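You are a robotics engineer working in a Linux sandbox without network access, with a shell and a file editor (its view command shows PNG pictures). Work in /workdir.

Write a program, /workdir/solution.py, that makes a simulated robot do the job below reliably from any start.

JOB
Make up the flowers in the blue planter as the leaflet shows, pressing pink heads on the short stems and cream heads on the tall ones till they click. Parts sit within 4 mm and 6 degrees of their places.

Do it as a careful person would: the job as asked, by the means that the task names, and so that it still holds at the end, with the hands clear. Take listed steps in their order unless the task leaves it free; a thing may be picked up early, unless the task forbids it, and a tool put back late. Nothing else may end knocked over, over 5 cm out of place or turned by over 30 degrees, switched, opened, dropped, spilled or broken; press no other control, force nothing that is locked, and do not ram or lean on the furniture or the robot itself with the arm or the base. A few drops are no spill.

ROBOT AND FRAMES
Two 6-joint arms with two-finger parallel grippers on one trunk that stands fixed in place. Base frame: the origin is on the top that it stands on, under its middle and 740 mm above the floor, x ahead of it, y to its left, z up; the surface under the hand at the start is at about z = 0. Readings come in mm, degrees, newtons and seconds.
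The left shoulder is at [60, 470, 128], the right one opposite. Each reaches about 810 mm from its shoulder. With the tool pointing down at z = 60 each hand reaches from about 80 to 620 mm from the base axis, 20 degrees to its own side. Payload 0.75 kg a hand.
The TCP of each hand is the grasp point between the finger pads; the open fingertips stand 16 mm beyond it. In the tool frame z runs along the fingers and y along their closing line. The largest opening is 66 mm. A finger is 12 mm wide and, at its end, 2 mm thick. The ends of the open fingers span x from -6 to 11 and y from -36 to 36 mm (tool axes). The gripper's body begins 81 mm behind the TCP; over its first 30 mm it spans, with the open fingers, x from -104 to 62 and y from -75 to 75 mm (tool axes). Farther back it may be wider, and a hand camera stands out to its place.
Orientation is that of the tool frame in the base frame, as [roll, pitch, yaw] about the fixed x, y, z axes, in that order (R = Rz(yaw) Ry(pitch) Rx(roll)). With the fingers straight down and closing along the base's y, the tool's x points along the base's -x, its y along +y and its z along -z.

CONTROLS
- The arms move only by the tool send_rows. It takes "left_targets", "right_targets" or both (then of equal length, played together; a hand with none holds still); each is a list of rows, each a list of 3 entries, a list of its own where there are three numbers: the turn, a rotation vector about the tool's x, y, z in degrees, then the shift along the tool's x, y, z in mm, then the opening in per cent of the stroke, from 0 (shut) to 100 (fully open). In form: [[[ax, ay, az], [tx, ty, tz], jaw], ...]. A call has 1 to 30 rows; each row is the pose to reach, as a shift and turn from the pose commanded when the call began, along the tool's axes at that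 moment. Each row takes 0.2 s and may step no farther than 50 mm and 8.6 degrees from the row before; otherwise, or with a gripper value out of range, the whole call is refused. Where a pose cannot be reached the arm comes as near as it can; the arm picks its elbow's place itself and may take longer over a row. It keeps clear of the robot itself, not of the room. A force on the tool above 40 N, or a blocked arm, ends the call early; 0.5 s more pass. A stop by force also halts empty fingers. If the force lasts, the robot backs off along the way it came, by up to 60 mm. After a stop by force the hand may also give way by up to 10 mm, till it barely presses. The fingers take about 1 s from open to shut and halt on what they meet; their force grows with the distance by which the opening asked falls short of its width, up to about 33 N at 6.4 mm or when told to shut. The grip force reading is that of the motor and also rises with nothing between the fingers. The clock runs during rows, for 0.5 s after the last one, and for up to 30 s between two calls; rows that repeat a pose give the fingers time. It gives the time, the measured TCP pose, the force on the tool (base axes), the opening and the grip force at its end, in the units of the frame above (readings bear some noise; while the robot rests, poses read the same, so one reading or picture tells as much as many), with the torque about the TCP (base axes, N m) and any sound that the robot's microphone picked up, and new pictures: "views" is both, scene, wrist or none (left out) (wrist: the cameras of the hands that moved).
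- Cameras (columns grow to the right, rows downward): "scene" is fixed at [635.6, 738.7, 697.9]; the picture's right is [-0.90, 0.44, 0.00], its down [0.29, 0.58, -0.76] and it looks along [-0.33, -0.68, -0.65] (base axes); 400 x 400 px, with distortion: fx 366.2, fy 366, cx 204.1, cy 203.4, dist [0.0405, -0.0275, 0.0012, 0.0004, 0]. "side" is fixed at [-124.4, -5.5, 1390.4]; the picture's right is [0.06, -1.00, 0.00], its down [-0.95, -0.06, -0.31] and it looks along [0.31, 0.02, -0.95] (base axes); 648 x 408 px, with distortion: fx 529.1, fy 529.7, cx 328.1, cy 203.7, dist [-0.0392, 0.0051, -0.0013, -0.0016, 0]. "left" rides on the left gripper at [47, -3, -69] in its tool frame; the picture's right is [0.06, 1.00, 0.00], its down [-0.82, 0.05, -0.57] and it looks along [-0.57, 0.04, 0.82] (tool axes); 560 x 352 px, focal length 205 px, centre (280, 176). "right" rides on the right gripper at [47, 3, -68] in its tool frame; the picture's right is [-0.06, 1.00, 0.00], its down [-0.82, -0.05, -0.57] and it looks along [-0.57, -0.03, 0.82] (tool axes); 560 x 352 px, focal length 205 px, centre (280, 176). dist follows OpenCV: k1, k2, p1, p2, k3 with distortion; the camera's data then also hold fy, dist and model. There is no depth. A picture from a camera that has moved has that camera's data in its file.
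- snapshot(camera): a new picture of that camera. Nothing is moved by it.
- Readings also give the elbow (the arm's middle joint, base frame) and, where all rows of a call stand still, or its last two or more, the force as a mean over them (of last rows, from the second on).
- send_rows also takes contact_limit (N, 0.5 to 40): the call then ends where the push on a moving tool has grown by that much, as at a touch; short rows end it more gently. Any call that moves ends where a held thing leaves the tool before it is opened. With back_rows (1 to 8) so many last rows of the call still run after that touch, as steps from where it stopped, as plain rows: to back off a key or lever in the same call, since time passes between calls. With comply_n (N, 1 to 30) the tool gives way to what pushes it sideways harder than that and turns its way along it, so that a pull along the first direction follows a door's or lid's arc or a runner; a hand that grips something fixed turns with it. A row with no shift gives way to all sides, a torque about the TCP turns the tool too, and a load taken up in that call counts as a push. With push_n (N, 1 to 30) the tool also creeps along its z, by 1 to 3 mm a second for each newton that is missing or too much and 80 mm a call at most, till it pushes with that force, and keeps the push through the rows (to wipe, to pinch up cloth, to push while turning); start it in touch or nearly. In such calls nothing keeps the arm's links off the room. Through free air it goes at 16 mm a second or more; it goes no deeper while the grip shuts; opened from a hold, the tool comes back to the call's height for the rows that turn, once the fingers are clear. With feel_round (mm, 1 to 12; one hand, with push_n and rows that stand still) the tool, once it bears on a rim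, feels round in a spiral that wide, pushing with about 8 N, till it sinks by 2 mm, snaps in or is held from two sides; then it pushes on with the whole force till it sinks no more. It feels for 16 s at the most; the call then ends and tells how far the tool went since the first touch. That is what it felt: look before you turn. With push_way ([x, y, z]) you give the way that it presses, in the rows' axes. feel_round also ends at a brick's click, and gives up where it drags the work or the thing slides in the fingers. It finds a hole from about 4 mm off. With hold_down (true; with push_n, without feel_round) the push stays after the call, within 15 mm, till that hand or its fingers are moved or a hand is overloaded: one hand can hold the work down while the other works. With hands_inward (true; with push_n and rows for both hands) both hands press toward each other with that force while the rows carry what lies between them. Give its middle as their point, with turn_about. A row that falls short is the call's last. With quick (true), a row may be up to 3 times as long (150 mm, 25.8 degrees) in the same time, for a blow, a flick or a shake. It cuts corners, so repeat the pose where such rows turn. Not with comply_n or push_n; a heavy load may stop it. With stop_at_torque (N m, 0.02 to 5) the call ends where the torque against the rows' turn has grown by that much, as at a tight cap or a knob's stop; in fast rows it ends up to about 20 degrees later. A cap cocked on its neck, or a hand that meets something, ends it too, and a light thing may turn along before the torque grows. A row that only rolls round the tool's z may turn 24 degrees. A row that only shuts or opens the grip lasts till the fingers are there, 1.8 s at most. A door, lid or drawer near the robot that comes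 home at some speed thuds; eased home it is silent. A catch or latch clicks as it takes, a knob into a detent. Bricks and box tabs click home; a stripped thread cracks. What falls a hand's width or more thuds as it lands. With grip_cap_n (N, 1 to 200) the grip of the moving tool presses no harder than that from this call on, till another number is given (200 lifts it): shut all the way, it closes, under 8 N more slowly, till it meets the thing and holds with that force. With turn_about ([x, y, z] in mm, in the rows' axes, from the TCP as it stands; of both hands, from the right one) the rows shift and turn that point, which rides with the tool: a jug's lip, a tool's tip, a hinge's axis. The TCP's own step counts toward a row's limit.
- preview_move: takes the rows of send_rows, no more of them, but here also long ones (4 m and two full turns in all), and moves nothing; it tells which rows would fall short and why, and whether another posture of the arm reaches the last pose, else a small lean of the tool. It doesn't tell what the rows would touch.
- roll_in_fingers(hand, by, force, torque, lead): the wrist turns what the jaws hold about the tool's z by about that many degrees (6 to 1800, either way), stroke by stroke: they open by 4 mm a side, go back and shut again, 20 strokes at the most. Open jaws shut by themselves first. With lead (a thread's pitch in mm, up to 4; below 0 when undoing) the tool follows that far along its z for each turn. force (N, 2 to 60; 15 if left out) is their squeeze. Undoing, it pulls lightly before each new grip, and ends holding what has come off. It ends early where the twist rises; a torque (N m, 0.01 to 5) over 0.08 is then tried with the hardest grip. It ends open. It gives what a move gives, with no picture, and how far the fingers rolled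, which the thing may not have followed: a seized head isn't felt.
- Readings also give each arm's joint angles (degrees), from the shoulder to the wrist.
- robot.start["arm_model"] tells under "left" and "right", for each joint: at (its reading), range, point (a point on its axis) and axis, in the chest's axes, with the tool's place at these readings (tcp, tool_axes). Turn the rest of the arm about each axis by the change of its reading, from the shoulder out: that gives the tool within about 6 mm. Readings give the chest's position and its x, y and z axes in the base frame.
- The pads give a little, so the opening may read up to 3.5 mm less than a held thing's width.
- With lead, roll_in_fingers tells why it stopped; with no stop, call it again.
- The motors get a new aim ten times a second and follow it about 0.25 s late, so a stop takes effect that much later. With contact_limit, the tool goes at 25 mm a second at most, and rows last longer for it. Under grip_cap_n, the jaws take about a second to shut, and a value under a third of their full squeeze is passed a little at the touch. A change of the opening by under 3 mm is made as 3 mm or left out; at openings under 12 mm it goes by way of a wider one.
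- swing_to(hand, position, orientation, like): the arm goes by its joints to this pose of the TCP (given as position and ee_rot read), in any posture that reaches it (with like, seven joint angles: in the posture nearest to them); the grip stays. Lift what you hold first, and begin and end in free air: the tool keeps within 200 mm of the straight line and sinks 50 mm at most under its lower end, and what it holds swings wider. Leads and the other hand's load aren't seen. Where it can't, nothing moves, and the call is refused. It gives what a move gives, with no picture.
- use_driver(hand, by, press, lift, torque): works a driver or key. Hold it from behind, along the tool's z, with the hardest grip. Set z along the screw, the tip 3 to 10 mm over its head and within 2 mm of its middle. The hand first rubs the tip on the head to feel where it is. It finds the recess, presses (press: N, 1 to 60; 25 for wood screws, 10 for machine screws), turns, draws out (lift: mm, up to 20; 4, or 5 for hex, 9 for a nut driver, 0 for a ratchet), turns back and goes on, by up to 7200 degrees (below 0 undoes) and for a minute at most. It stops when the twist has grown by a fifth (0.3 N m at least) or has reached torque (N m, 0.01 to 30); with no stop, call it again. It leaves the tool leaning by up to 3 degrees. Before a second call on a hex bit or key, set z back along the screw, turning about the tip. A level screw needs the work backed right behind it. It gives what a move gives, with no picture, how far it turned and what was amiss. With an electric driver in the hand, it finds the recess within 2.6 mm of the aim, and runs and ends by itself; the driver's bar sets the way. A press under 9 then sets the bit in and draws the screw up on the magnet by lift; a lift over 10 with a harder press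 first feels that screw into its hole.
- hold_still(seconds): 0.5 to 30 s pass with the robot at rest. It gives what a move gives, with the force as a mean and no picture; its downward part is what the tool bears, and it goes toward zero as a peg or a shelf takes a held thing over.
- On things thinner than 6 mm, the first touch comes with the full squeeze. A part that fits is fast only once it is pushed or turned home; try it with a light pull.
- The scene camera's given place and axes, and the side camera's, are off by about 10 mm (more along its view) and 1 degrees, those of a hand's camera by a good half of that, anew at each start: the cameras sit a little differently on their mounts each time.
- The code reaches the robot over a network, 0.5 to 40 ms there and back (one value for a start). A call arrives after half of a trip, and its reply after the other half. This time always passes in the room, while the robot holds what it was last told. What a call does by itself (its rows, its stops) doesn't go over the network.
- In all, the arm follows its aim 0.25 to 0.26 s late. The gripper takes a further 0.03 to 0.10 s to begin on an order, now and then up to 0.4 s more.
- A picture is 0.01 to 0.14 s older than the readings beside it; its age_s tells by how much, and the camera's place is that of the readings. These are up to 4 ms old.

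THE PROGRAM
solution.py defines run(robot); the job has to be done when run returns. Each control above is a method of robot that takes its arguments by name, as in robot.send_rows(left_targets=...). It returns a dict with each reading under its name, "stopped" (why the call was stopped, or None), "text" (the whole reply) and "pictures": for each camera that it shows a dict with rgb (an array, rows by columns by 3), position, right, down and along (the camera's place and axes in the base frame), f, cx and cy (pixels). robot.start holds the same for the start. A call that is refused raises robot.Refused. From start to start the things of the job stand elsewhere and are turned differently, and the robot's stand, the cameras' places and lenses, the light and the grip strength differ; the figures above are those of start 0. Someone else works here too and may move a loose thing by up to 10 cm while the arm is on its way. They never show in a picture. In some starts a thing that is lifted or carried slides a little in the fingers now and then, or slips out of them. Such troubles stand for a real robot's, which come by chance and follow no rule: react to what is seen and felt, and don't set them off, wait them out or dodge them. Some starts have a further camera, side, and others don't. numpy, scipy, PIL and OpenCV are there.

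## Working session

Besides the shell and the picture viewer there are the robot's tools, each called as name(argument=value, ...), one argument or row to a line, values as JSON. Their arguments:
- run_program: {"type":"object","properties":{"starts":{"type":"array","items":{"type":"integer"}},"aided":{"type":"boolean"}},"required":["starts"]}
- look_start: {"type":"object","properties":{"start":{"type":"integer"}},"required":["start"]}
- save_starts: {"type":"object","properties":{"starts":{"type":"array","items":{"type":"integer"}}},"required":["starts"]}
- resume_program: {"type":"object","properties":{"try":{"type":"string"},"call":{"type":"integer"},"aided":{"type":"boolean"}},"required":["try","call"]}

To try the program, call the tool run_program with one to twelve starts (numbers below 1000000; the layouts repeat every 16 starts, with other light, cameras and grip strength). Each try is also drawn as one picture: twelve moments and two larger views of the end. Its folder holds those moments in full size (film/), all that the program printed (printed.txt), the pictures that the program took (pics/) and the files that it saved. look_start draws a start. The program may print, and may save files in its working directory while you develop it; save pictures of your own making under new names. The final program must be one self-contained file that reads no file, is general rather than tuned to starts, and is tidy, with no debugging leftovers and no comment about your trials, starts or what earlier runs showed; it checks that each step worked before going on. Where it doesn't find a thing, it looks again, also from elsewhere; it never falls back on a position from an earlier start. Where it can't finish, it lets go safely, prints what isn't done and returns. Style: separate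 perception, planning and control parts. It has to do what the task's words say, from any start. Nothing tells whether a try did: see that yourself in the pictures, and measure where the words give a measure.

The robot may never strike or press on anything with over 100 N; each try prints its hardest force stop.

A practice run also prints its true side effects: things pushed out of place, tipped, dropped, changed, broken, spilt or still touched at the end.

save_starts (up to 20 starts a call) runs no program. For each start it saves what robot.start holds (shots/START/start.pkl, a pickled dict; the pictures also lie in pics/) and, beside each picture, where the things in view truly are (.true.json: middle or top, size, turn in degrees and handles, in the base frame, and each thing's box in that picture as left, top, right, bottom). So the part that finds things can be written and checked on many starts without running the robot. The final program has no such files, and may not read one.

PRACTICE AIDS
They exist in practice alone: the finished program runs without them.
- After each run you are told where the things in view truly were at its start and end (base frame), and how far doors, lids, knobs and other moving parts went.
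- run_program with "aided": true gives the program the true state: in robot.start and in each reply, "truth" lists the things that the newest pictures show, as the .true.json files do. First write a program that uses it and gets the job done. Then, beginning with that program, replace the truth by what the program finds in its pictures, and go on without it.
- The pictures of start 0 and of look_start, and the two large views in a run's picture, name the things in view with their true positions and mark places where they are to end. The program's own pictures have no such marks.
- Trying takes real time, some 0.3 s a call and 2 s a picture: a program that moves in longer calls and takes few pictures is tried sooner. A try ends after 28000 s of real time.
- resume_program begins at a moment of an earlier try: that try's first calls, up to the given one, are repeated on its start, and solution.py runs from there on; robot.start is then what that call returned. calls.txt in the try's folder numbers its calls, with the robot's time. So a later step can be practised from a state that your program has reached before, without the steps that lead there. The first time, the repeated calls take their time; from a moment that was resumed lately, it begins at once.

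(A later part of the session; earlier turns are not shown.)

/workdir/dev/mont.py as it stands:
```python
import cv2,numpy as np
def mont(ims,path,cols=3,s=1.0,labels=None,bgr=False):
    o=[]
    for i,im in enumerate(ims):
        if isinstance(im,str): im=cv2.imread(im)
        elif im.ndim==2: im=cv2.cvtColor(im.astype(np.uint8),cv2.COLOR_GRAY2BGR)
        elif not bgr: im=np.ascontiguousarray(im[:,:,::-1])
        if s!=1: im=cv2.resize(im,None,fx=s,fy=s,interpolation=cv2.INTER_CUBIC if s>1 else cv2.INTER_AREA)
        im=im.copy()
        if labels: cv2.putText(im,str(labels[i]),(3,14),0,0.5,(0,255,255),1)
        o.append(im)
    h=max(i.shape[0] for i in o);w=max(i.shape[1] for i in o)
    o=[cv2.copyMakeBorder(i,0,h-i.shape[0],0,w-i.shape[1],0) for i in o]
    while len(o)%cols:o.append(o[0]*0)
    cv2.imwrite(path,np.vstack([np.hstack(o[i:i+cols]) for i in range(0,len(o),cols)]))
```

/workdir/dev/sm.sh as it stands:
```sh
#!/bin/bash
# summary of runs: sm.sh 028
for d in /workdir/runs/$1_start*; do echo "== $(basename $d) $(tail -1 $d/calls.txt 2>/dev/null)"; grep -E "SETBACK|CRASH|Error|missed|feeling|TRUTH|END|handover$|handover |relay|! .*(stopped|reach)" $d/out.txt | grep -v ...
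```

run_program(
  starts=[20,19,21,29,30,31],
  aided=true,
)

```text
start 20: the program ran to its end; ended at 1775 s after 1059 calls; force stops 0; side effects: none; picture: runs/031_start20/film.png
truly, at the start (base frame, mm): blue stoneware planter middle [285.0, 270.0, 22.0], turned -90.0 degrees; drilled oak block middle [505.0, 256.0, 25.0], turned -99.0 degrees; leaf sprig middle [385.0, 179.0, 26.0], turned 56.0 degrees; leaf sprig middle [558.0, -7.0, 26.0], turned -91.0 degrees; leaf sprig middle [567.0, -105.0, 26.0], turned -25.0 degrees; leaf sprig middle [169.0, -145.0, 26.0], turned -164.0 degrees; short flower stem middle [405.0, 46.0, 73.0], turned -90.0 degrees; short flower stem middle [405.0, -20.0, 73.0], turned -90.0 degrees; short flower stem middle [405.0, -86.0, 73.0], turned -90.0 degrees; tall flower stem middle [463.0, 77.0, 97.0], turned -90.0 degrees; tall flower stem middle [463.0, 11.0, 97.0], turned -90.0 degrees; tall flower stem middle [463.0, -55.0, 97.0], turned -90.0 degrees; tall flower stem middle [463.0, -121.0, 97.0], turned -90.0 degrees; pink flower head middle [474.0, 531.0, 30.0], turned -10.0 degrees; pink flower head middle [405.0, 512.0, 30.0], turned -59.0 degrees; pink flower head middle [539.0, 604.0, 20.0], turned 24.0 degrees
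truly, at the end (base frame, mm): blue stoneware planter middle [286.0, 272.0, 22.0], turned -90.0 degrees; drilled oak block middle [285.0, 273.0, 33.0], turned -90.0 degrees; leaf sprig middle [269.0, 308.0, 69.0], turned 136.0 degrees; leaf sprig middle [270.0, 168.0, 69.0], turned -71.0 degrees; leaf sprig middle [270.0, 238.0, 69.0], turned 162.0 degrees; leaf sprig middle [268.0, 378.0, 69.0], turned 13.0 degrees; short flower stem middle [269.0, 343.0, 75.0], turned -75.0 degrees; short flower stem middle [270.0, 274.0, 75.0], turned -106.0 degrees; short flower stem middle [270.0, 203.0, 75.0], turned -72.0 degrees; tall flower stem middle [301.0, 378.0, 99.0], turned -66.0 degrees; tall flower stem middle [301.0, 308.0, 99.0], turned -80.0 degrees; tall flower stem middle [302.0, 238.0, 99.0], turned -50.0 degrees; tall flower stem middle [302.0, 170.0, 99.0], turned -61.0 degrees; pink flower head middle [271.0, 275.0, 153.0], turned -82.0 degrees; pink flower head middle [270.0, 203.0, 153.0], turned -121.0 degrees; pink flower head middle [269.0, 343.0, 153.0], turned -20.0 degrees
sprig: the sprig and its place cannot be seen well
pink head: the pink head is not where it was
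pink head: the pink head missed its stem
The arrangement is made up.

start 19: the program ran to its end; ended at 1889 s after 1183 calls; force stops 0; side effects: none; picture: runs/031_start19/film.png
truly, at the start (base frame, mm): blue stoneware planter middle [231.0, 8.0, 22.0], turned -109.0 degrees; drilled oak block middle [466.0, 39.0, 25.0], turned 94.0 degrees; leaf sprig middle [280.0, -4.0, 34.0], turned 12.0 degrees; leaf sprig middle [164.0, -257.0, 26.0], turned -6.0 degrees; leaf sprig middle [573.0, -271.0, 26.0], turned 136.0 degrees; leaf sprig middle [317.0, -316.0, 33.0], turned -27.0 degrees; short flower stem middle [405.0, -204.0, 73.0], turned -90.0 degrees; short flower stem middle [405.0, -270.0, 73.0], turned -90.0 degrees; short flower stem middle [405.0, -336.0, 73.0], turned -90.0 degrees; tall flower stem middle [463.0, -174.0, 97.0], turned -90.0 degrees; tall flower stem middle [463.0, -240.0, 97.0], turned -90.0 degrees; tall flower stem middle [463.0, -306.0, 97.0], turned -90.0 degrees; tall flower stem middle [463.0, -371.0, 97.0], turned -90.0 degrees; pink flower head middle [438.0, 340.0, 30.0], turned -115.0 degrees; pink flower head middle [188.0, 243.0, 20.0], turned 20.0 degrees; pink flower head middle [614.0, 286.0, 20.0], turned -155.0 degrees
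truly, at the end (base frame, mm): blue stoneware planter middle [231.0, 17.0, 22.0], turned -110.0 degrees; drilled oak block middle [232.0, 18.0, 33.0], turned 70.0 degrees; leaf sprig middle [236.0, -20.0, 69.0], turned 99.0 degrees; leaf sprig middle [212.0, -87.0, 69.0], turned -171.0 degrees; leaf sprig middle [283.0, 111.0, 69.0], turned -100.0 degrees; leaf sprig middle [259.0, 45.0, 69.0], turned 158.0 degrees; short flower stem middle [271.0, 78.0, 75.0], turned -35.0 degrees; short flower stem middle [248.0, 12.0, 75.0], turned -92.0 degrees; short flower stem middle [224.0, -54.0, 75.0], turned -85.0 degrees; tall flower stem middle [253.0, 123.0, 99.0], turned -111.0 degrees; tall flower stem middle [230.0, 57.0, 99.0], turned -34.0 degrees; tall flower stem middle [207.0, -9.0, 99.0], turned -36.0 degrees; tall flower stem middle [183.0, -75.0, 99.0], turned -27.0 degrees; pink flower head middle [248.0, 12.0, 153.0], turned -165.0 degrees; pink flower head middle [224.0, -54.0, 153.0], turned 61.0 degrees; pink flower head middle [271.0, 78.0, 153.0], turned 172.0 degrees
sprig: the sprig has slipped in the fingers
pink head: the pink head lies otherwise than it seemed
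cream head: the cream head lies otherwise than it seemed
cream head: the fingers did not get round the cream head
cream head: the cream head lies otherwise than it seemed
cream head: the cream head could not be lifted
The arrangement is made up.

start 21: the program ran to its end; ended at 1913 s after 1083 calls; force stops 0; side effects: none; picture: runs/031_start21/film.png
truly, at the start (base frame, mm): blue stoneware planter middle [185.0, 256.0, 22.0], turned 7.0 degrees; drilled oak block middle [462.0, 142.0, 25.0], turned 117.0 degrees; leaf sprig middle [275.0, 102.0, 26.0], turned 119.0 degrees; leaf sprig middle [598.0, -139.0, 26.0], turned -63.0 degrees; leaf sprig middle [168.0, -146.0, 26.0], turned 46.0 degrees; leaf sprig middle [320.0, -168.0, 55.0], turned -63.0 degrees; short flower stem middle [405.0, -54.0, 73.0], turned -90.0 degrees; short flower stem middle [405.0, -120.0, 73.0], turned -90.0 degrees; short flower stem middle [405.0, -186.0, 73.0], turned -90.0 degrees; tall flower stem middle [463.0, -24.0, 97.0], turned -90.0 degrees; tall flower stem middle [463.0, -90.0, 97.0], turned -90.0 degrees; tall flower stem middle [463.0, -156.0, 97.0], turned -90.0 degrees; tall flower stem middle [463.0, -221.0, 97.0], turned -90.0 degrees; pink flower head middle [195.0, 391.0, 20.0], turned 174.0 degrees; pink flower head middle [450.0, 416.0, 30.0], turned -82.0 degrees; pink flower head middle [398.0, 618.0, 20.0], turned 7.0 degrees
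truly, at the end (base frame, mm): blue stoneware planter middle [183.0, 255.0, 22.0], turned 7.0 degrees; drilled oak block middle [182.0, 256.0, 33.0], turned -173.0 degrees; leaf sprig middle [285.0, 285.0, 69.0], turned 93.0 degrees; leaf sprig middle [146.0, 267.0, 69.0], turned 172.0 degrees; leaf sprig middle [215.0, 276.0, 69.0], turned -162.0 degrees; leaf sprig middle [76.0, 258.0, 69.0], turned -140.0 degrees; short flower stem middle [250.0, 281.0, 75.0], turned -97.0 degrees; short flower stem middle [180.0, 272.0, 75.0], turned -128.0 degrees; short flower stem middle [111.0, 263.0, 75.0], turned -55.0 degrees; tall flower stem middle [289.0, 253.0, 99.0], turned -100.0 degrees; tall flower stem middle [219.0, 244.0, 99.0], turned -105.0 degrees; tall flower stem middle [79.0, 227.0, 99.0], turned -99.0 degrees; tall flower stem middle [148.0, 236.0, 99.0], turned -40.0 degrees; pink flower head middle [181.0, 272.0, 154.0], turned -106.0 degrees; pink flower head middle [111.0, 262.0, 153.0], turned -147.0 degrees; pink flower head middle [250.0, 281.0, 153.0], turned -63.0 degrees
pink head: the pink head missed its stem
tall stem: the tall stem and its place cannot be seen well
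tall stem: the tall stem and its place cannot be seen well
tall stem: the tall stem and its place cannot be seen well
tall stem: the tall stem and its place cannot be seen well
cream head: the left arm was held up on a straight move
The arrangement is made up.

start 29: the program ran to its end; ended at 1653 s after 981 calls; force stops 0; side effects: none; picture: runs/031_start29/film.png
truly, at the start (base frame, mm): blue stoneware planter middle [151.0, 160.0, 22.0], turned 171.0 degrees; drilled oak block middle [401.0, 86.0, 25.0], turned -96.0 degrees; leaf sprig middle [89.0, -117.0, 26.0], turned 17.0 degrees; leaf sprig middle [590.0, -293.0, 26.0], turned -56.0 degrees; leaf sprig middle [356.0, -99.0, 34.0], turned 117.0 degrees; leaf sprig middle [216.0, -83.0, 26.0], turned -157.0 degrees; short flower stem middle [405.0, -154.0, 73.0], turned -90.0 degrees; short flower stem middle [405.0, -220.0, 73.0], turned -90.0 degrees; short flower stem middle [405.0, -286.0, 73.0], turned -90.0 degrees; tall flower stem middle [463.0, -123.0, 97.0], turned -90.0 degrees; tall flower stem middle [463.0, -189.0, 97.0], turned -90.0 degrees; tall flower stem middle [463.0, -255.0, 97.0], turned -90.0 degrees; tall flower stem middle [463.0, -321.0, 97.0], turned -90.0 degrees; pink flower head middle [294.0, 389.0, 30.0], turned -126.0 degrees; pink flower head middle [305.0, 453.0, 30.0], turned -97.0 degrees; pink flower head middle [369.0, 330.0, 30.0], turned -110.0 degrees
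truly, at the end (base frame, mm): blue stoneware planter middle [151.0, 160.0, 22.0], turned 171.0 degrees; drilled oak block middle [151.0, 161.0, 33.0], turned -9.0 degrees; leaf sprig middle [115.0, 151.0, 69.0], turned -114.0 degrees; leaf sprig middle [183.0, 139.0, 69.0], turned -176.0 degrees; leaf sprig middle [252.0, 127.0, 69.0], turned -114.0 degrees; leaf sprig middle [45.0, 162.0, 69.0], turned -25.0 degrees; short flower stem middle [217.0, 133.0, 75.0], turned -46.0 degrees; short flower stem middle [149.0, 145.0, 75.0], turned -40.0 degrees; short flower stem middle [80.0, 157.0, 75.0], turned 15.0 degrees; tall flower stem middle [257.0, 160.0, 99.0], turned -84.0 degrees; tall flower stem middle [189.0, 173.0, 99.0], turned -24.0 degrees; tall flower stem middle [119.0, 182.0, 99.0], turned -50.0 degrees; tall flower stem middle [50.0, 194.0, 99.0], turned 7.0 degrees; pink flower head middle [80.0, 157.0, 153.0], turned -164.0 degrees; pink flower head middle [149.0, 145.0, 153.0], turned 164.0 degrees; pink flower head middle [217.0, 133.0, 154.0], turned 165.0 degrees
cream head: the cream head and its place cannot be seen well
The arrangement is made up.

start 30: the program ran to its end; ended at 1736 s after 1120 calls; force stops 0; side effects: none; picture: runs/031_start30/film.png
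truly, at the start (base frame, mm): blue stoneware planter middle [235.0, 120.0, 22.0], turned -90.0 degrees; drilled oak block middle [429.0, 100.0, 25.0], turned -83.0 degrees; leaf sprig middle [537.0, -188.0, 26.0], turned 166.0 degrees; leaf sprig middle [124.0, -215.0, 26.0], turned -152.0 degrees; leaf sprig middle [286.0, -257.0, 41.0], turned -60.0 degrees; leaf sprig middle [108.0, -16.0, 26.0], turned -12.0 degrees; short flower stem middle [352.0, -129.0, 73.0], turned -90.0 degrees; short flower stem middle [352.0, -195.0, 73.0], turned -90.0 degrees; short flower stem middle [352.0, -261.0, 73.0], turned -90.0 degrees; tall flower stem middle [409.0, -98.0, 97.0], turned -90.0 degrees; tall flower stem middle [409.0, -164.0, 97.0], turned -90.0 degrees; tall flower stem middle [410.0, -230.0, 97.0], turned -90.0 degrees; tall flower stem middle [410.0, -295.0, 97.0], turned -90.0 degrees; pink flower head middle [401.0, 515.0, 20.0], turned 11.0 degrees; pink flower head middle [513.0, 404.0, 20.0], turned -142.0 degrees; pink flower head middle [331.0, 204.0, 20.0], turned -165.0 degrees
truly, at the end (base frame, mm): blue stoneware planter middle [238.0, 110.0, 22.0], turned -90.0 degrees; drilled oak block middle [238.0, 110.0, 33.0], turned -90.0 degrees; leaf sprig middle [222.0, 75.0, 69.0], turned 169.0 degrees; leaf sprig middle [222.0, 215.0, 69.0], turned -40.0 degrees; leaf sprig middle [222.0, 5.0, 69.0], turned 15.0 degrees; leaf sprig middle [222.0, 145.0, 69.0], turned 165.0 degrees; short flower stem middle [222.0, 40.0, 75.0], turned -45.0 degrees; short flower stem middle [222.0, 110.0, 75.0], turned -45.0 degrees; short flower stem middle [222.0, 180.0, 75.0], turned -45.0 degrees; tall flower stem middle [253.0, 216.0, 99.0], turned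 -83.0 degrees; tall flower stem middle [255.0, 4.0, 99.0], turned -59.0 degrees; tall flower stem middle [254.0, 75.0, 99.0], turned -45.0 degrees; tall flower stem middle [253.0, 146.0, 99.0], turned -45.0 degrees; pink flower head middle [222.0, 180.0, 153.0], turned 43.0 degrees; pink flower head middle [222.0, 110.0, 153.0], turned -154.0 degrees; pink flower head middle [223.0, 40.0, 153.0], turned -138.0 degrees
pink head: the pink head lies otherwise than it seemed
cream head: the cream head lies otherwise than it seemed
cream head: the cream head lies otherwise than it seemed
cream head: the cream head is not where it was
cream head: the cream head missed its stem
The arrangement is made up.

start 31: the program ran to its end; ended at 1910 s after 1219 calls; force stops 0; side effects: none; picture: runs/031_start31/film.png
truly, at the start (base frame, mm): blue stoneware planter middle [195.0, -115.0, 22.0], turned 105.0 degrees; drilled oak block middle [353.0, 70.0, 25.0], turned 87.0 degrees; leaf sprig middle [303.0, -259.0, 25.0], turned 6.0 degrees; leaf sprig middle [537.0, -94.0, 26.0], turned -131.0 degrees; leaf sprig middle [602.0, -305.0, 26.0], turned 11.0 degrees; leaf sprig middle [529.0, -172.0, 25.0], turned 180.0 degrees; short flower stem middle [405.0, -154.0, 73.0], turned -90.0 degrees; short flower stem middle [405.0, -220.0, 73.0], turned -90.0 degrees; short flower stem middle [405.0, -286.0, 73.0], turned -90.0 degrees; tall flower stem middle [463.0, -124.0, 97.0], turned -90.0 degrees; tall flower stem middle [463.0, -190.0, 97.0], turned -90.0 degrees; tall flower stem middle [463.0, -256.0, 97.0], turned -90.0 degrees; tall flower stem middle [463.0, -321.0, 97.0], turned -90.0 degrees; pink flower head middle [223.0, 161.0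, 20.0], turned 7.0 degrees; pink flower head middle [453.0, 58.0, 20.0], turned 85.0 degrees; pink flower head middle [190.0, 519.0, 20.0], turned -35.0 degrees
truly, at the end (base frame, mm): blue stoneware planter middle [193.0, -118.0, 22.0], turned 106.0 degrees; drilled oak block middle [193.0, -117.0, 33.0], turned 106.0 degrees; leaf sprig middle [199.0, -79.0, 69.0], turned 49.0 degrees; leaf sprig middle [179.0, -12.0, 69.0], turned -52.0 degrees; leaf sprig middle [237.0, -214.0, 69.0], turned -175.0 degrees; leaf sprig middle [218.0, -147.0, 69.0], turned 154.0 degrees; short flower stem middle [189.0, -46.0, 75.0], turned -63.0 degrees; short flower stem middle [207.0, -112.0, 75.0], turned -59.0 degrees; short flower stem middle [227.0, -180.0, 75.0], turned -59.0 degrees; tall flower stem middle [149.0, -21.0, 99.0], turned -59.0 degrees; tall flower stem middle [169.0, -86.0, 99.0], turned -58.0 degrees; tall flower stem middle [187.0, -156.0, 99.0], turned -54.0 degrees; tall flower stem middle [206.0, -223.0, 99.0], turned -59.0 degrees; pink flower head middle [227.0, -180.0, 154.0], turned -7.0 degrees; pink flower head middle [189.0, -46.0, 153.0], turned 55.0 degrees; pink flower head middle [206.0, -111.0, 153.0], turned 14.0 degrees
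sprig: the sprig has slipped in the fingers
sprig: the sprig is not where it was
cream head: the cream head missed its stem
cream head: the cream head missed its stem
The arrangement is made up.
```

```bash
cd /workdir && dev/sm.sh 031 190; grep -h "heard" runs/031*/out.txt | sed 's/.*heard/heard/' | cut -c1-60 | sort | uniq -c
```

```text
== 031_start19 1183 1889.3 s snapshot
91 HOLD sprig right 6  relay
233 SETBACK the sprig has slipped in the fingers
319 HOLD sprig right 5.3 handover 
356 feeling at 1.89 [-0.1  0.2  1.9]
365    ! send_rows {'stopped': 'stopped in row 3 (left hand): it sank and bears again, or is held from two sides; the commanded pose is now the measured one', 'the left tool went since the f
639 SETBACK the pink head lies otherwise than it seemed
1039 SETBACK the cream head lies otherwise than it seemed
1051 SETBACK the fingers did not get round the cream head
1071 SETBACK the cream head lies otherwise than it seemed
1087 SETBACK the cream head could not be lifted
1118 HOLD cream head right 5.6 handover 
1182 END t=1888 cpu=157 mb=454
1183 TRUTH block:1,0,0 sprig:2,0,0 sprig:2,0,0 sprig:1,0,0 sprig:1,0,0 short:1,0,0 short:2,0,0 short:2,0,0 tall:2,0,1 tall:3,0,1 tall:3,0,2 tall:3,0,1 pink:2,1,0 pink:2,1,0 pink:1,1,0
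== 031_start20 1059 1774.8 s snapshot
108 feeling at 1.73 [-0.4  0.3  1.7]
112    ! send_rows {'stopped': 'stopped in row 3 (left hand): it sank and bears again, or is held from two sides; the commanded pose is now the measured one', 'the left tool went since the f
191 SETBACK the sprig and its place cannot be seen well
271 HOLD sprig right 8 handover 
445 SETBACK the pink head is not where it was
612 SETBACK the pink head missed its stem
1058 END t=1774 cpu=142 mb=439
1059 TRUTH block:1,0,0 sprig:1,0,0 sprig:1,0,0 sprig:1,0,0 sprig:2,0,0 short:1,0,0 short:2,0,1 short:1,0,0 tall:1,0,0 tall:1,0,0 tall:1,0,0 tall:3,0,1 pink:3,1,1 pink:1,1,0 pink:1,1,0
== 031_start21 1083 1912.5 s snapshot
283 HOLD sprig right 5.4 handover 
315 feeling at 1.17 [-0.1 -1.5  1.2]
551 SETBACK the pink head missed its stem
798 SETBACK the tall stem and its place cannot be seen well
800 SETBACK the tall stem and its place cannot be seen well
802 SETBACK the tall stem and its place cannot be seen well
804 SETBACK the tall stem and its place cannot be seen well
804 HOLD tall stem right 12.6 handover relay
821 HOLD tall stem left 6.5 handover 
963    ! send_rows {'right hand out of reach, approached as far as the arm can': "row 7 (row 7: the arm can't take that pose from this posture; short by 9.0 mm and 1.0 degrees)"}
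971    ! send_rows {'left hand out of reach, approached as far as the arm can': "row 3 (row 3: the arm would meet the robot's body; short by 5.0 mm and 0.0 degrees)"}
974 SETBACK the left arm was held up on a straight move
1082 END t=1911 cpu=331 mb=453
1083 TRUTH block:1,0,0 sprig:1,0,0 sprig:0,0,0 sprig:1,0,0 sprig:1,0,0 short:2,0,0 short:2,0,0 short:1,0,0 tall:1,0,0 tall:1,0,0 tall:2,0,1 tall:2,0,2 pink:1,2,0 pink:1,1,1 pink:2,1,0
== 031_start29 981 1653.3 s snapshot
270 HOLD sprig right 5.4 handover 
790 SETBACK the cream head and its place cannot be seen well
980 END t=1652 cpu=247 mb=450
981 TRUTH block:1,0,0 sprig:2,0,0 sprig:0,0,0 sprig:1,0,0 sprig:1,0,0 short:1,0,0 short:1,0,0 short:2,0,0 tall:1,0,0 tall:3,0,1 tall:1,0,0 tall:2,0,0 pink:2,1,0 pink:1,1,0 pink:1,2,0
== 031_start30 1120 1735.8 s snapshot
113 feeling at 0.68 [0.07 0.88 0.68]
117    ! send_rows {'stopped': 'stopped in row 3 (left hand): it sank and bears again, or is held from two sides; the commanded pose is now the measured one', 'the left tool went since the f
285 HOLD sprig right 7.1 handover 
580    ! send_rows {'right hand out of reach, approached as far as the arm can': "row 18 (row 18: the arm can't take that pose from this posture; short by 5.0 mm and 1.0 degrees)"}
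588 SETBACK the pink head lies otherwise than it seemed
757 feeling at -0.76 [-0.5 -1.8 -0.8]
975 SETBACK the cream head lies otherwise than it seemed
980 SETBACK the cream head lies otherwise than it seemed
982 SETBACK the cream head is not where it was
1010 HOLD cream head left 5.7 handover 
1057 SETBACK the cream head missed its stem
1119 END t=1734 cpu=171 mb=458
1120 TRUTH block:0,0,0 sprig:0,0,0 sprig:0,0,0 sprig:0,0,0 sprig:0,0,0 short:0,0,0 short:0,0,0 short:0,0,0 tall:1,0,1 tall:1,0,1 tall:0,0,0 tall:1,0,2 pink:0,1,0 pink:0,1,0 pink:1,1,0
== 031_start31 1219 1909.5 s snapshot
125 feeling at 5.51 [ 1.3 -0.7  5.5]
129    ! send_rows {'stopped': 'stopped in row 3 (right hand): it sank and bears again, or is held from two sides; the commanded pose is now the measured one', 'the right tool went since the
160 SETBACK the sprig has slipped in the fingers
160 HOLD sprig right 8.4  relay
174 SETBACK the sprig is not where it was
247 HOLD sprig right 6 handover 
310 HOLD sprig right 5.7 handover 
346 feeling at -0.59 [ 0.4  2.6 -0.6]
371 HOLD sprig right 5.4 handover 
499    ! send_rows {'left hand out of reach, approached as far as the arm can': "row 14 (row 14: the arm can't take that pose from this posture; short by 18.0 mm and 3.0 degrees)"}
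955 SETBACK the cream head missed its stem
1094 SETBACK the cream head missed its stem
1218 END t=1908 cpu=179 mb=461
1219 TRUTH block:1,0,0 sprig:1,0,0 sprig:1,0,0 sprig:1,0,0 sprig:0,0,0 short:0,0,0 short:2,0,1 short:1,0,0 tall:1,0,0 tall:3,0,2 tall:0,0,0 tall:1,0,0 pink:1,2,0 pink:0,1,0 pink:4,1,1!!
     42 heard': 'snap'}
```

```bash
cd /workdir && awk '$1>=1025 && $1<=1125' runs/031_start19/out.txt | grep -v "   off\|move " | cut -c1-170; echo; awk '$1>=630 && $1<=650' runs/031_start19/out.txt | grep -v "   off\|move " | cut -c1-170; cat dev/sh.py
```

```text
1025       press 20.4 4.6
1026       press 22.6 5.1
1027       press 23.2 5.7
1028    ! send_rows {'heard': 'snap'}
1028       press 21.9 9.4
1032 shows cream head 0.85 85 [-1.4  3.8 -0.7]
1032 STEP cream head 10 t=1586 cpu=137 mb=454
1032 PICK cream head [403.  79.  22.] left 1.7 5.2  
1036 confirm cream head 0.82 121 [ 1.7  0.7 -0.3] [-1.5 -0.5  0. ]
1039 SETBACK the cream head lies otherwise than it seemed
1039 PICK cream head [401.  81.  18.] left 0.6 2.1  
1041 confirm cream head 0.84 105 [0.8 1.6 1.6] [4.9 0.9 0. ]
1044 confirm cream head 0.89 130 [0.49 0.07 0.51] [ 1.   3.2 -0. ]
1046 confirm cream head 0.9 157 [ 1.1  0.1 -0.3] [0.1 1.5 0. ]
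1046       creep [-1.9 -6.1 -6.8] [-2.3  0.2  1.4]
1047       creep [-0.6 -5.  -3.8] [-2.7  2.4  1.6]
1048       creep [-0.7 -4.1 -2.5] [-4.5  4.6  3.5]
1049       creep [-2.3 -3.8 -2.4] [-6.1  9.1  8.7]
1051 SETBACK the fingers did not get round the cream head
1053 viewpoint left [-66. 120. 235.]
1055 viewpoint left [144. 145. 174.]
1057 viewpoint left [-34. -59. 263.]
1059 viewpoint left [-223. -128.  308.]
1062 viewpoint right [  90. -157.  204.]
1064 viewpoint right [ -60. -231.  129.]
1066 found [[planter [226.  16.  23.] [0. 0. 1.]] [cream head [398.  78.  22.] [-0.2   0.96 -0.2 ]]]
1066 PICK cream head [398.  78.  22.] left 2.5 5.9  
1068 confirm cream head 0.7 121 [ 1.4 -0.8  0.4] [-2.   1.4  0. ]
1071 SETBACK the cream head lies otherwise than it seemed
1071 PICK cream head [400.  81.  18.] right 1 6.6 handover 
1074 confirm cream head 0.87 105 [1.2 0.7 0.2] [ 5.2  1.9 -0. ]
1077 confirm cream head 0.92 116 [ 0.08 -0.4  -0.59] [1.3 1.  0. ]
1079 confirm cream head 0.94 139 [ 1.4 -0.3 -0.1] [0.3 1.7 0. ]
1079       creep [ 3.5  2.4 -8. ] [ -5.9 -10.3  -0.7]
1080       creep [ 2.7  0.5 -6.5] [-5.9 -8.4 -0.1]
1081       creep [ 1.9 -0.3 -3.3] [-3.  -5.3  0.3]
1082       creep [ 2.3  0.  -0.1] [-4.8 -8.8  0.3]
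1083       creep [ 0.6 -1.6 -0. ] [ -7.2 -11.    0.2]
1084 closed 40.7 32.6 [-23.6  -0.   -3.5] [0.96 0.   0.29]
1087 SETBACK the cream head could not be lifted
1089 viewpoint left [-97.  97. 237.]
1092 viewpoint left [ -2. 206. 174.]
1094 viewpoint left [  1. -69. 261.]
1096 viewpoint left [-221. -130.  304.]
1100 viewpoint right [   1. -179.  208.]
1102 viewpoint right [-118. -207.  128.]
1104 found [[planter [226.  16.  23.] [0. 0. 1.]] [cream head [406.  79.  21.] [ 0.05  1.   -0.07]]]
1104 PICK cream head [406.  79.  21.] right 2.9 8.1 handover 
1107 confirm cream head 0.95 161 [-0.3 -0.6 -1.2] [ 0.8 -4.5 -0. ]
1110 confirm cream head 0.98 201 [-0.19 -0.11  0.5 ] [ 0.08 -0.43 -0.  ]
1112 confirm cream head 0.94 251 [ 0.16 -0.05  0.28] [-0.04 -0.05 -0.  ]
1112       creep [-2.2  8.1 -6.5] [-4.5 -6.2  2.3]
1113       creep [-1.5  6.6 -3.6] [-4.1 -5.1  1.1]
1114       creep [ 0.1  4.6 -2.7] [-5.  -4.6  1.6]
1115       creep [-0.2  1.8 -1.2] [-4.7 -5.5  1.8]
1116       creep [ 0.5 -1.3 -0.1] [-4.9 -5.5  1.1]
1117 closed 41.4 33.1 [ 16.5  -0.1 -19.3] [-0.5   0.    0.87]
1118 HOLD cream head right 5.6 handover 
1123 handover 0.68 103 [ 0.06 -0.81  0.86] [-0.07 -0.03 -0.91]
1125 handover 0.79 127 [ 0.33 -0.31  0.86] [-0.08  0.01  0.21]

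632 shows pink head 0.89 85 [-0.9  2.6 -0.4]
632 STEP pink head 5 t=1013 cpu=90 mb=454
632 PICK pink head [603. 284.  21.] left 1.9 3.4  
636 confirm pink head 0.91 119 [-0.19  0.25  0.9 ] [-1.1 -2.4  0. ]
639 SETBACK the pink head lies otherwise than it seemed
639 PICK pink head [608. 285.  22.] left 1.2 1.7  
641 confirm pink head 0.88 122 [ 0.12 -0.35  0.77] [ 0.5 -1.8  0. ]
644 confirm pink head 0.8 157 [0.06 0.27 0.68] [ 0.9 -1.3  0. ]
646 confirm pink head 0.8 189 [0.07 0.04 0.14] [ 0.8 -1.6  0. ]
646       creep [ 2.1 -3.9 -8.3] [-6.1  1.2  0.8]
647       creep [ 0.4 -2.  -6.3] [-6.   0.7  0.2]
648       creep [ 0.4 -0.5 -3.7] [-4.3  1.4  1.6]
649       creep [ 0.   0.3 -1.2] [-3.9  0.8  1.3]
650       creep [-0.16  0.56  0.59] [-4.4  0.5  1. ]
import sys,glob,cv2,numpy as np
from mont import mont
run=sys.argv[1]; lo,hi=int(sys.argv[2]),int(sys.argv[3]); tags=sys.argv[4].split(',') if len(sys.argv)>4 and sys.argv[4]!='all' else None
ims=[]
for f in sorted(glob.glob(f'/workdir/runs/{run}/s_*.jpg')):
    p=f.split('/')[-1][:-4].split('_')
    if lo<=int(p[1])<=hi and (not tags or p[3] in tags):
        im=cv2.imread(f); ims+=[im[:,k:k+330] for k in range(0,im.shape[1],330)]
sc=float(sys.argv[5]) if len(sys.argv)>5 else .75
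mont(ims,'/workdir/v/a.png',min(len(ims),int(1500/(330*sc))),sc,bgr=True); print(len(ims))
```

```bash
cd /workdir/dev && python sh.py 031_start19 1025 1112 confirm 0.8
```

```text
11
```

View /workdir/v/a.png

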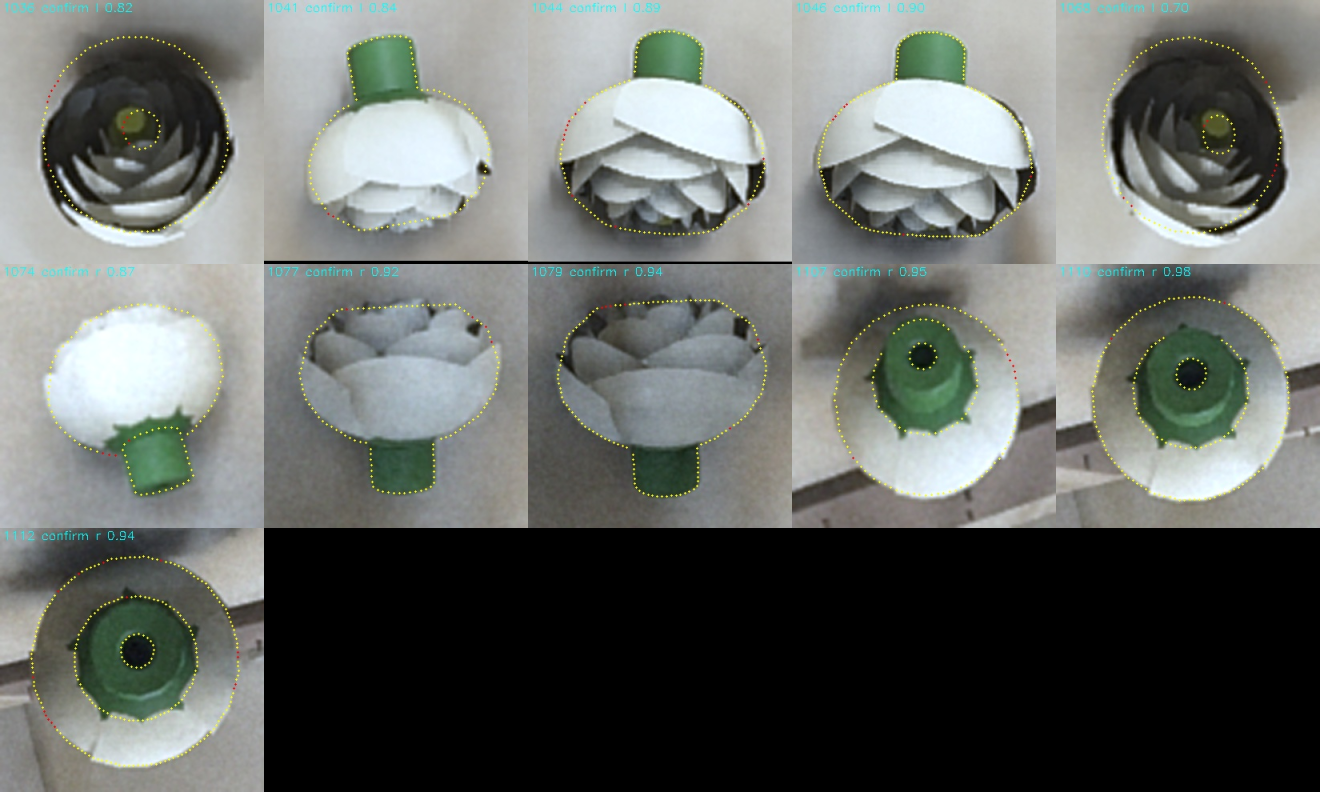

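```bash
cd /workdir && f(){ awk -v a=$2 -v b=$3 '$1>=a && $1<=b' runs/031_start$1/out.txt | grep -v "   off\|creep" | cut -c1-170; echo; }; f 21 785 850; f 21 950 990;  f 29 775 800; f 20 175 200; f 20 440 465
```

```text
785 confirm tall stem 1 100 [0.3  0.5  0.55] [ 0.2   0.33 -0.  ]
788 confirm tall stem 1 102 [-0.18  0.27  0.39] [ 0.69  0.39 -0.  ]
790 confirm tall stem 1 107 [-0.29  0.17  0.26] [ 0.06  0.1  -0.  ]
795 closed 5.5 33.3 [-140.9    0.    71.8] [ 0.91 -0.   -0.43]
796 HOLD tall stem right 1.5  
796 move right [[79 28 58 45 40 128] [81 36 51 44 37 128]]
798 SETBACK the tall stem and its place cannot be seen well
798 HOLD tall stem right 2.4  
798 move right [[79 28 58 44 40 128] [91 23 61 156 -35 25] [91 33 57 156 -30 25]]
800 SETBACK the tall stem and its place cannot be seen well
800 HOLD tall stem right 4.5  
800 move right [[96 22 64 128 -34 35] [79 28 58 45 40 128] [81 36 51 44 37 128]]
802 SETBACK the tall stem and its place cannot be seen well
802 HOLD tall stem right 5.4  
802 move right [[79 28 58 44 39 128] [91 23 61 156 -35 25] [91 33 57 156 -30 25]]
804 SETBACK the tall stem and its place cannot be seen well
804 HOLD tall stem right 12.6 handover relay
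804 move right [[93 24 65 156 -31 25] [85 -2 108 -83 36 -56]]
808 move left [[-94 -21 132 77 42 -86]]
810 handover 0.95 104 [ 0.89  0.04 -0.11] [-0.  -1.4 -0. ]
812 handover 0.97 117 [-0.11 -0.03 -0.09] [-0.01 -0.02 -0.01]
817 closed 5.7 33.7 [64.1  0.   6.9] [-1.   -0.    0.09]
819 move right [[-15 -30 100 0 90 0]]
821 HOLD tall stem left 6.5 handover 
821 move left [[-86 -11 128 87 34 -94]]
823 move right [[50 8 129 136 77 36]]
825 handover 0.96 148 [0.28 0.4  0.17] [-0.05  0.19 -0.27]
827 handover 0.92 164 [ 0.06 -0.05  0.29] [-0.03 -0.15 -0.07]
832 closed 5.5 33.2 [-153.5    0.    31.6] [ 0.98 -0.   -0.17]
834 move left [[15 -30 100 0 90 0]]
835 HOLD tall stem right 1.9  
835 move right [[75 44 47 80 51 93]]
837 move left [[-124 -30 100 35 95 -131] [-124 -7 123 35 95 -131]]
838 viewpoint left [-139.    2.   89.]
839 gauge [0.78 119 0.93] [0.94 99 0.87]
839    goal [ 81.6 225.2  56.5] change [-1.1  0.1 -2. ] sd 6.1 tilt [-0.77  0.74]
841 move left [[-128 -29 105 41 92 -70] [-113 13 105 29 101 135]]
843 viewpoint left [ -69. -119.   91.]
844 gauge [0.99 85 0.95] [0.92 117 0.92]
844    goal [ 82.9 225.1  55.3] change [ 1.4 -0.1 -1.1] sd 0.81 tilt [ 0.16 -0.26]

951       press 4.4 2.5
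952       press 5.2 2.6
953       press 8.8 3
954       press 11 4.1
955       press 12.4 4.4
956       press 14.1 4.9
957       press 14.5 6.8
958    ! send_rows {'heard': 'snap'}
958       press 18.4 8.6
962 shows cream head 0.8 115 [ 1.8 -0.6  0.4]
962 STEP cream head 9 t=1721 cpu=322 mb=453
962 PICK cream head [177. 560.  20.] left 0.3 0.4  
962 move right [[37 1 91 54 37 7] [-15 -30 100 0 90 0]]
963    ! send_rows {'right hand out of reach, approached as far as the arm can': "row 7 (row 7: the arm can't take that pose from this posture; short by 9.0 mm and 1.0 de
963 move right [[-15 -30 100 0 90 0]]
965 move left [[-46 -35 109 -6 78 -3] [26 -22 139 7 78 23]]
967 confirm cream head 0.91 111 [0.55 0.26 0.52] [ 0.43 -0.68 -0.  ]
970 confirm cream head 0.93 142 [ 0.33 -0.06  0.88] [ 0.43 -0.93 -0.  ]
971    ! send_rows {'left hand out of reach, approached as far as the arm can': "row 3 (row 3: the arm would meet the robot's body; short by 5.0 mm and 0.0 degrees)"}
974 SETBACK the left arm was held up on a straight move
974 PICK cream head [177. 560.  21.] left 0.4 0.4  
974 move left [[45 -20 138 -4 79 -13]]
976 confirm cream head 0.94 109 [-0.42  0.21  0.14] [ 0.49 -0.18  0.  ]
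979 confirm cream head 0.93 140 [0.33 0.14 0.34] [ 0.65  0.07 -0.  ]
981 confirm cream head 0.93 164 [-0.02 -0.22 -0.22] [ 0.63  0.2  -0.  ]
985 closed 40.7 33.5 [-4.8  0.  29.2] [ 0.26 -0.   -0.97]
986 HOLD cream head left 0.1  
986 move left [[-19 -33 111 0 103 -92] [-61 -28 108 -8 89 -144]]
987 move right [[71 33 85 127 36 -15]]
988 viewpoint right [   1. -133.   27.]
989 gauge [0.73 93 0.57] [1 54 0.96]
989    goal [151.2 232.7 189. ] change [-0.74  0.04 -0.41] sd 3.7 tilt [-1.  -8.3]

775 confirm cream head 0.85 147 [-0.2  0.   1.2] [ 0.77 -0.14 -0.  ]
777 confirm cream head 0.85 173 [0.38 0.06 0.32] [ 0.58  0.15 -0.  ]
781 closed 41.1 32.6 [-2.7 -0.1 28.8] [ 0.26  0.   -0.97]
782 HOLD cream head left 0.1  
782 move left [[-80 -24 103 -8 84 -154] [-88 -25 106 -6 83 -154]]
784 move right [[76 23 77 68 42 -80]]
785 viewpoint right [  67. -117.   23.]
786 gauge [0.81 95 0.99] [1 65 0.97]
786    goal [ 44.5 192.3 189.9] change [-0.77 -0.45  0.02] sd 3.69 tilt [-1.4 -0.3]
789 gauge [0.9 84 0.99] [0.98 64 0.97]
789    goal [ 45.3 192.3 189.7] change [ 0.79  0.07 -0.26] sd 3.16 tilt [2.  1.3]
790 SETBACK the cream head and its place cannot be seen well
790 HOLD cream head left 0.1  
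790 move right [[-15 -30 100 0 90 0]]
791 move left [[-99 -23 104 8 85 150]]
794 move right [[76 23 77 68 42 -80]]
795 viewpoint right [  67. -116.   24.]
796 gauge [0.78 108 0.99] [1 63 0.97]
796    goal [ 44.4 192.4 189.1] change [-0.81 -0.31 -0.82] sd 3.7 tilt [-1.1 -0.3]
799 gauge [0.9 104 0.99] [1 62 0.97]
799    goal [ 44.9 192.8 189.1] change [0.46 0.42 0.04] sd 3.14 tilt [0.77 0.62]
799 move right [[83 6 84 47 41 0] [87 13 90 38 22 30]]
800 viewpoint right [ -41. -151.   58.]

175 closed 3.6 33.2 [46.1  0.  17.3] [-0.95 -0.   -0.32]
176 HOLD sprig left 0.9  
176 move left [[-58 4 94 22 108 -65] [-75 5 127 54 99 -135]]
178 move right [[65 38 52 30 45 -105]]
179 viewpoint right [  53. -211.  147.]
180 gauge [0.95 37 0.94] [1 223 0.99]
180    goal [267.4 304.3  57.1] change [-1.9 -1.5 -1.6] sd 3.66 tilt [0.13 0.1 ]
182 move right [[83 14 112 -147 21 -81]]
183 viewpoint right [-156. -270.  141.]
184 gauge None [0.69 120 0.66]
184 viewpoint right [-156. -270.  141.]
185 gauge None [0.71 121 0.68]
185 move right [[63 41 58 12 38 -118] [59 46 48 40 43 -123]]
186 viewpoint right [ 118. -206.  110.]
187 gauge [0.94 37 0.94] [0.95 116 0.95]
187    goal [267.6 302.5  58.1] change [ 0.2 -1.8  1. ] sd 2.46 tilt [ 0.16 -0.  ]
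187 move right [[70 24 68 114 2 -59] [94 12 75 148 -38 -4]]
189 viewpoint right [-226. -229.  323.]
190 gauge None [0.94 51 0.92]
191 SETBACK the sprig and its place cannot be seen well
191 HOLD sprig left 2  
191 move right [[-15 -30 100 0 90 0]]
192 move left [[-83 -11 146 69 83 -130]]
193 move right [[40 -9 91 39 75 29] [67 44 66 92 31 29] [66 44 65 92 32 30]]
194 viewpoint right [ -44. -163.  113.]
195 gauge [0.94 51 0.94] [0.96 239 0.94]
195    goal [269.3 305.2  57.8] change [ 0.06 -0.55 -0.87] sd 3.68 tilt [ 0.32 -0.22]
197 move right [[58 46 57 83 25 142] [62 51 52 81 31 143]]
198 viewpoint right [  84. -147.  112.]
199 gauge [0.98 46 0.94] [1 226 1]
199    goal [269.3 305.   57.9] change [-0.07 -0.24  0.13] sd 0.98 tilt [-0.09  0.14]

440 shows short stem 0.99 73 [-0.2 -0.7 -2. ]
440 STEP pink head 1 t=779 cpu=87 mb=439
440 PICK pink head [476. 529.  30.] left 0.3 0.4  
440 move right [[51 36 60 54 57 -148] [-15 -30 100 0 90 0]]
442 move left [[-46 -26 122 35 45 13] [18 9 104 -17 62 -106]]
445 confirm pink head 0.15 110 [-0.2 -2.8 -0.4] [-2.  0. -0.]
445 SETBACK the pink head is not where it was
445 move left [[15 -30 100 0 90 0]]
447 move left [[28 -9 110 -17 56 152]]
448 viewpoint left [-68. 117. 236.]
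449 move left [[38 -25 131 -37 56 74]]
450 viewpoint left [-200.   54.  172.]
451 move left [[-14 -3 103 35 66 133]]
452 viewpoint left [ -2. -70. 260.]
453 move left [[41 36 61 -42 98 -161]]
455 viewpoint left [ 55. 205. 167.]
456 move left [[15 -30 100 0 90 0]]
457 move right [[82 53 35 135 -34 -3]]
458 viewpoint right [-301. -302.  235.]
459 move right [[-15 -30 100 0 90 0]]
460 found [[pink head [407. 510.  30.] [0. 0. 1.]] [pink head [427. 597.  30.] [0. 0. 1.]] [pink head [542. 602.  20.] [0. 0. 1.]]]
460 PICK pink head [542. 602.  20.] left 0.5 0.5  
460 move left [[19 18 93 -7 56 -154]]
462 confirm pink head 0.93 121 [-0.65  0.24  0.93] [ 1.1 -1.6 -0. ]
465 confirm pink head 0.84 158 [ 0.2 -0.1  1.4] [ 0.83 -0.75  0.  ]
```

```bash
cd /workdir && f(){ awk -v a=$2 -v b=$3 '$1>=a && $1<=b' runs/031_start$1/out.txt | grep -v "   off\|creep\|move " | cut -c1-170; echo; }; f 30 578 595; f 30 965 1010; f 31 135 200; cd dev; python sh.py 031_start30 965 1008 confirm 0.7; cp ../v/a.png ../v/b.png; python sh.py 031_start31 135 198 all 0.6
```

```text
579 shows pink head 0.81 114 [ 0.64  0.58 -0.76]
579 STEP pink head 5 t=917 cpu=107 mb=458
579 PICK pink head [339. 200.  21.] left 0.6 1  
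580    ! send_rows {'right hand out of reach, approached as far as the arm can': "row 18 (row 18: the arm can't take that pose from this posture; short by 5.0 mm and 1.0 
585 confirm pink head 0.94 121 [0.3 0.1 1.2] [ 1.  -1.8 -0. ]
588 SETBACK the pink head lies otherwise than it seemed
588 PICK pink head [336. 199.  21.] left 0.2 0.6  
590 confirm pink head 0.98 122 [1.1 1.4 0.8] [-0.  -1.8  0. ]
593 confirm pink head 0.96 162 [ 0.14 -0.45  0.78] [ 0.8 -2.  -0. ]
595 confirm pink head 0.95 194 [ 0.21 -0.23 -0.  ] [ 2.1 -1.8 -0. ]

967 shows cream head 0.88 93 [-0.78  0.03 -0.71]
967 STEP cream head 10 t=1463 cpu=146 mb=458
967 PICK cream head [244. 306.  23.] left 1.9 7.6 handover 
970 confirm cream head 0.57 100 [ 0.52 -0.17 -0.08] [-1.7 -0.7  0. ]
973 confirm cream head 0.4 197 [-0.76  0.71  0.61] [-1.2  0.5  0. ]
975 SETBACK the cream head lies otherwise than it seemed
975 PICK cream head [240. 310.  24.] left 1.9 7.5 handover 
977 confirm cream head 0.7 105 [3.  0.8 1.5] [2.2 2.3 0. ]
980 SETBACK the cream head lies otherwise than it seemed
980 PICK cream head [245. 304.  20.] left 0.9 2.8  
982 confirm cream head 0.33 151 [ 0.5 -1.1  0.2] [ 0.41  0.27 -0.  ]
982 SETBACK the cream head is not where it was
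984 viewpoint left [-33. 131. 234.]
986 viewpoint left [-178. -102.  175.]
988 viewpoint left [ 60. -37. 260.]
990 viewpoint left [151.  87. 207.]
993 viewpoint right [  -1. -202.  349.]
995 viewpoint right [ 206. -206.  155.]
997 found [[planter [241. 107.  23.] [0. 0. 1.]] [cream head [244. 300.  22.] [-0.97 -0.13 -0.18]]]
997 PICK cream head [244. 300.  22.] left 1.6 7.3 handover 
999 confirm cream head 0.84 117 [ 1.4 -0.3  0.7] [5.5 2.1 0. ]
1002 confirm cream head 0.91 167 [ 1.2  0.3 -0.3] [ 2.4 -1.   0. ]
1004 confirm cream head 0.89 165 [1.7 0.  0.7] [-0.8 -1.3 -0. ]
1009 closed 40.5 33.2 [-19.2   0.5  -8.9] [ 0.88 -0.02  0.48]
1010 HOLD cream head left 5.7 handover 

137 depth 36.53
140 shows block 0.93 110 [-0.5  0.1 -1.3]
140 STEP sprig 0 t=232 cpu=29 mb=461
140 PICK sprig [ 606. -304.   28.] right 0.8 1.3  
144 confirm sprig 1 49 [ 1.3 -1.4  0.8] [ 0.8 -2.3 -0. ]
147 confirm sprig 1 47 [-0.94  0.78  0.07] [0.11 0.19 0.  ]
149 confirm sprig 0.97 30 [-0.35 -0.51  0.28] [ 0.17 -0.18 -0.  ]
154 closed 3.7 33 [-35.    0.   28.6] [ 0.82 -0.   -0.57]
155 HOLD sprig right 0.4  
158 viewpoint left [  4. 139.  89.]
159 gauge [0.81 59 0.9] [0.95 102 0.99]
159    goal [ 242.2 -210.8   46.6] change [  2.7   6.3 -12. ] sd 3.67 tilt [ 1.8 31.1]
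160 SETBACK the sprig has slipped in the fingers
160 HOLD sprig right 8.4  relay
171 PICK sprig [319.  58.  22.] left 0.3 1.9  
174 confirm sprig 0.27 52 [-2.   2.8 -0.3] [-5.9 -5.2  0. ]
174 SETBACK the sprig is not where it was
176 viewpoint left [-34. 133. 234.]
178 viewpoint left [-207.   -0.  172.]
181 viewpoint left [ 59. -35. 260.]
183 viewpoint left [123. 121. 204.]
187 viewpoint right [ -35. -132.  236.]
190 viewpoint right [ 103. -181.  176.]
192 found [[sprig [308.  75.  27.] [-0.31  0.94 -0.12]] [pink head [223. 162.  20.] [0. 0. 1.]] [pink head [454.  59.  20.] [0. 0. 1.]]]
192 PICK sprig [308.  75.  27.] left 0.2 1.9  
194 confirm sprig 1 50 [ 0.73 -0.26  0.64] [ 0.6 -2.  -0. ]
197 confirm sprig 1 52 [-0.91 -0.19  0.11] [ 0.01 -0.03 -0.  ]
199 confirm sprig 0.97 32 [-0.41 -0.25  0.38] [ 0.07 -0.37  0.  ]

7
9
```

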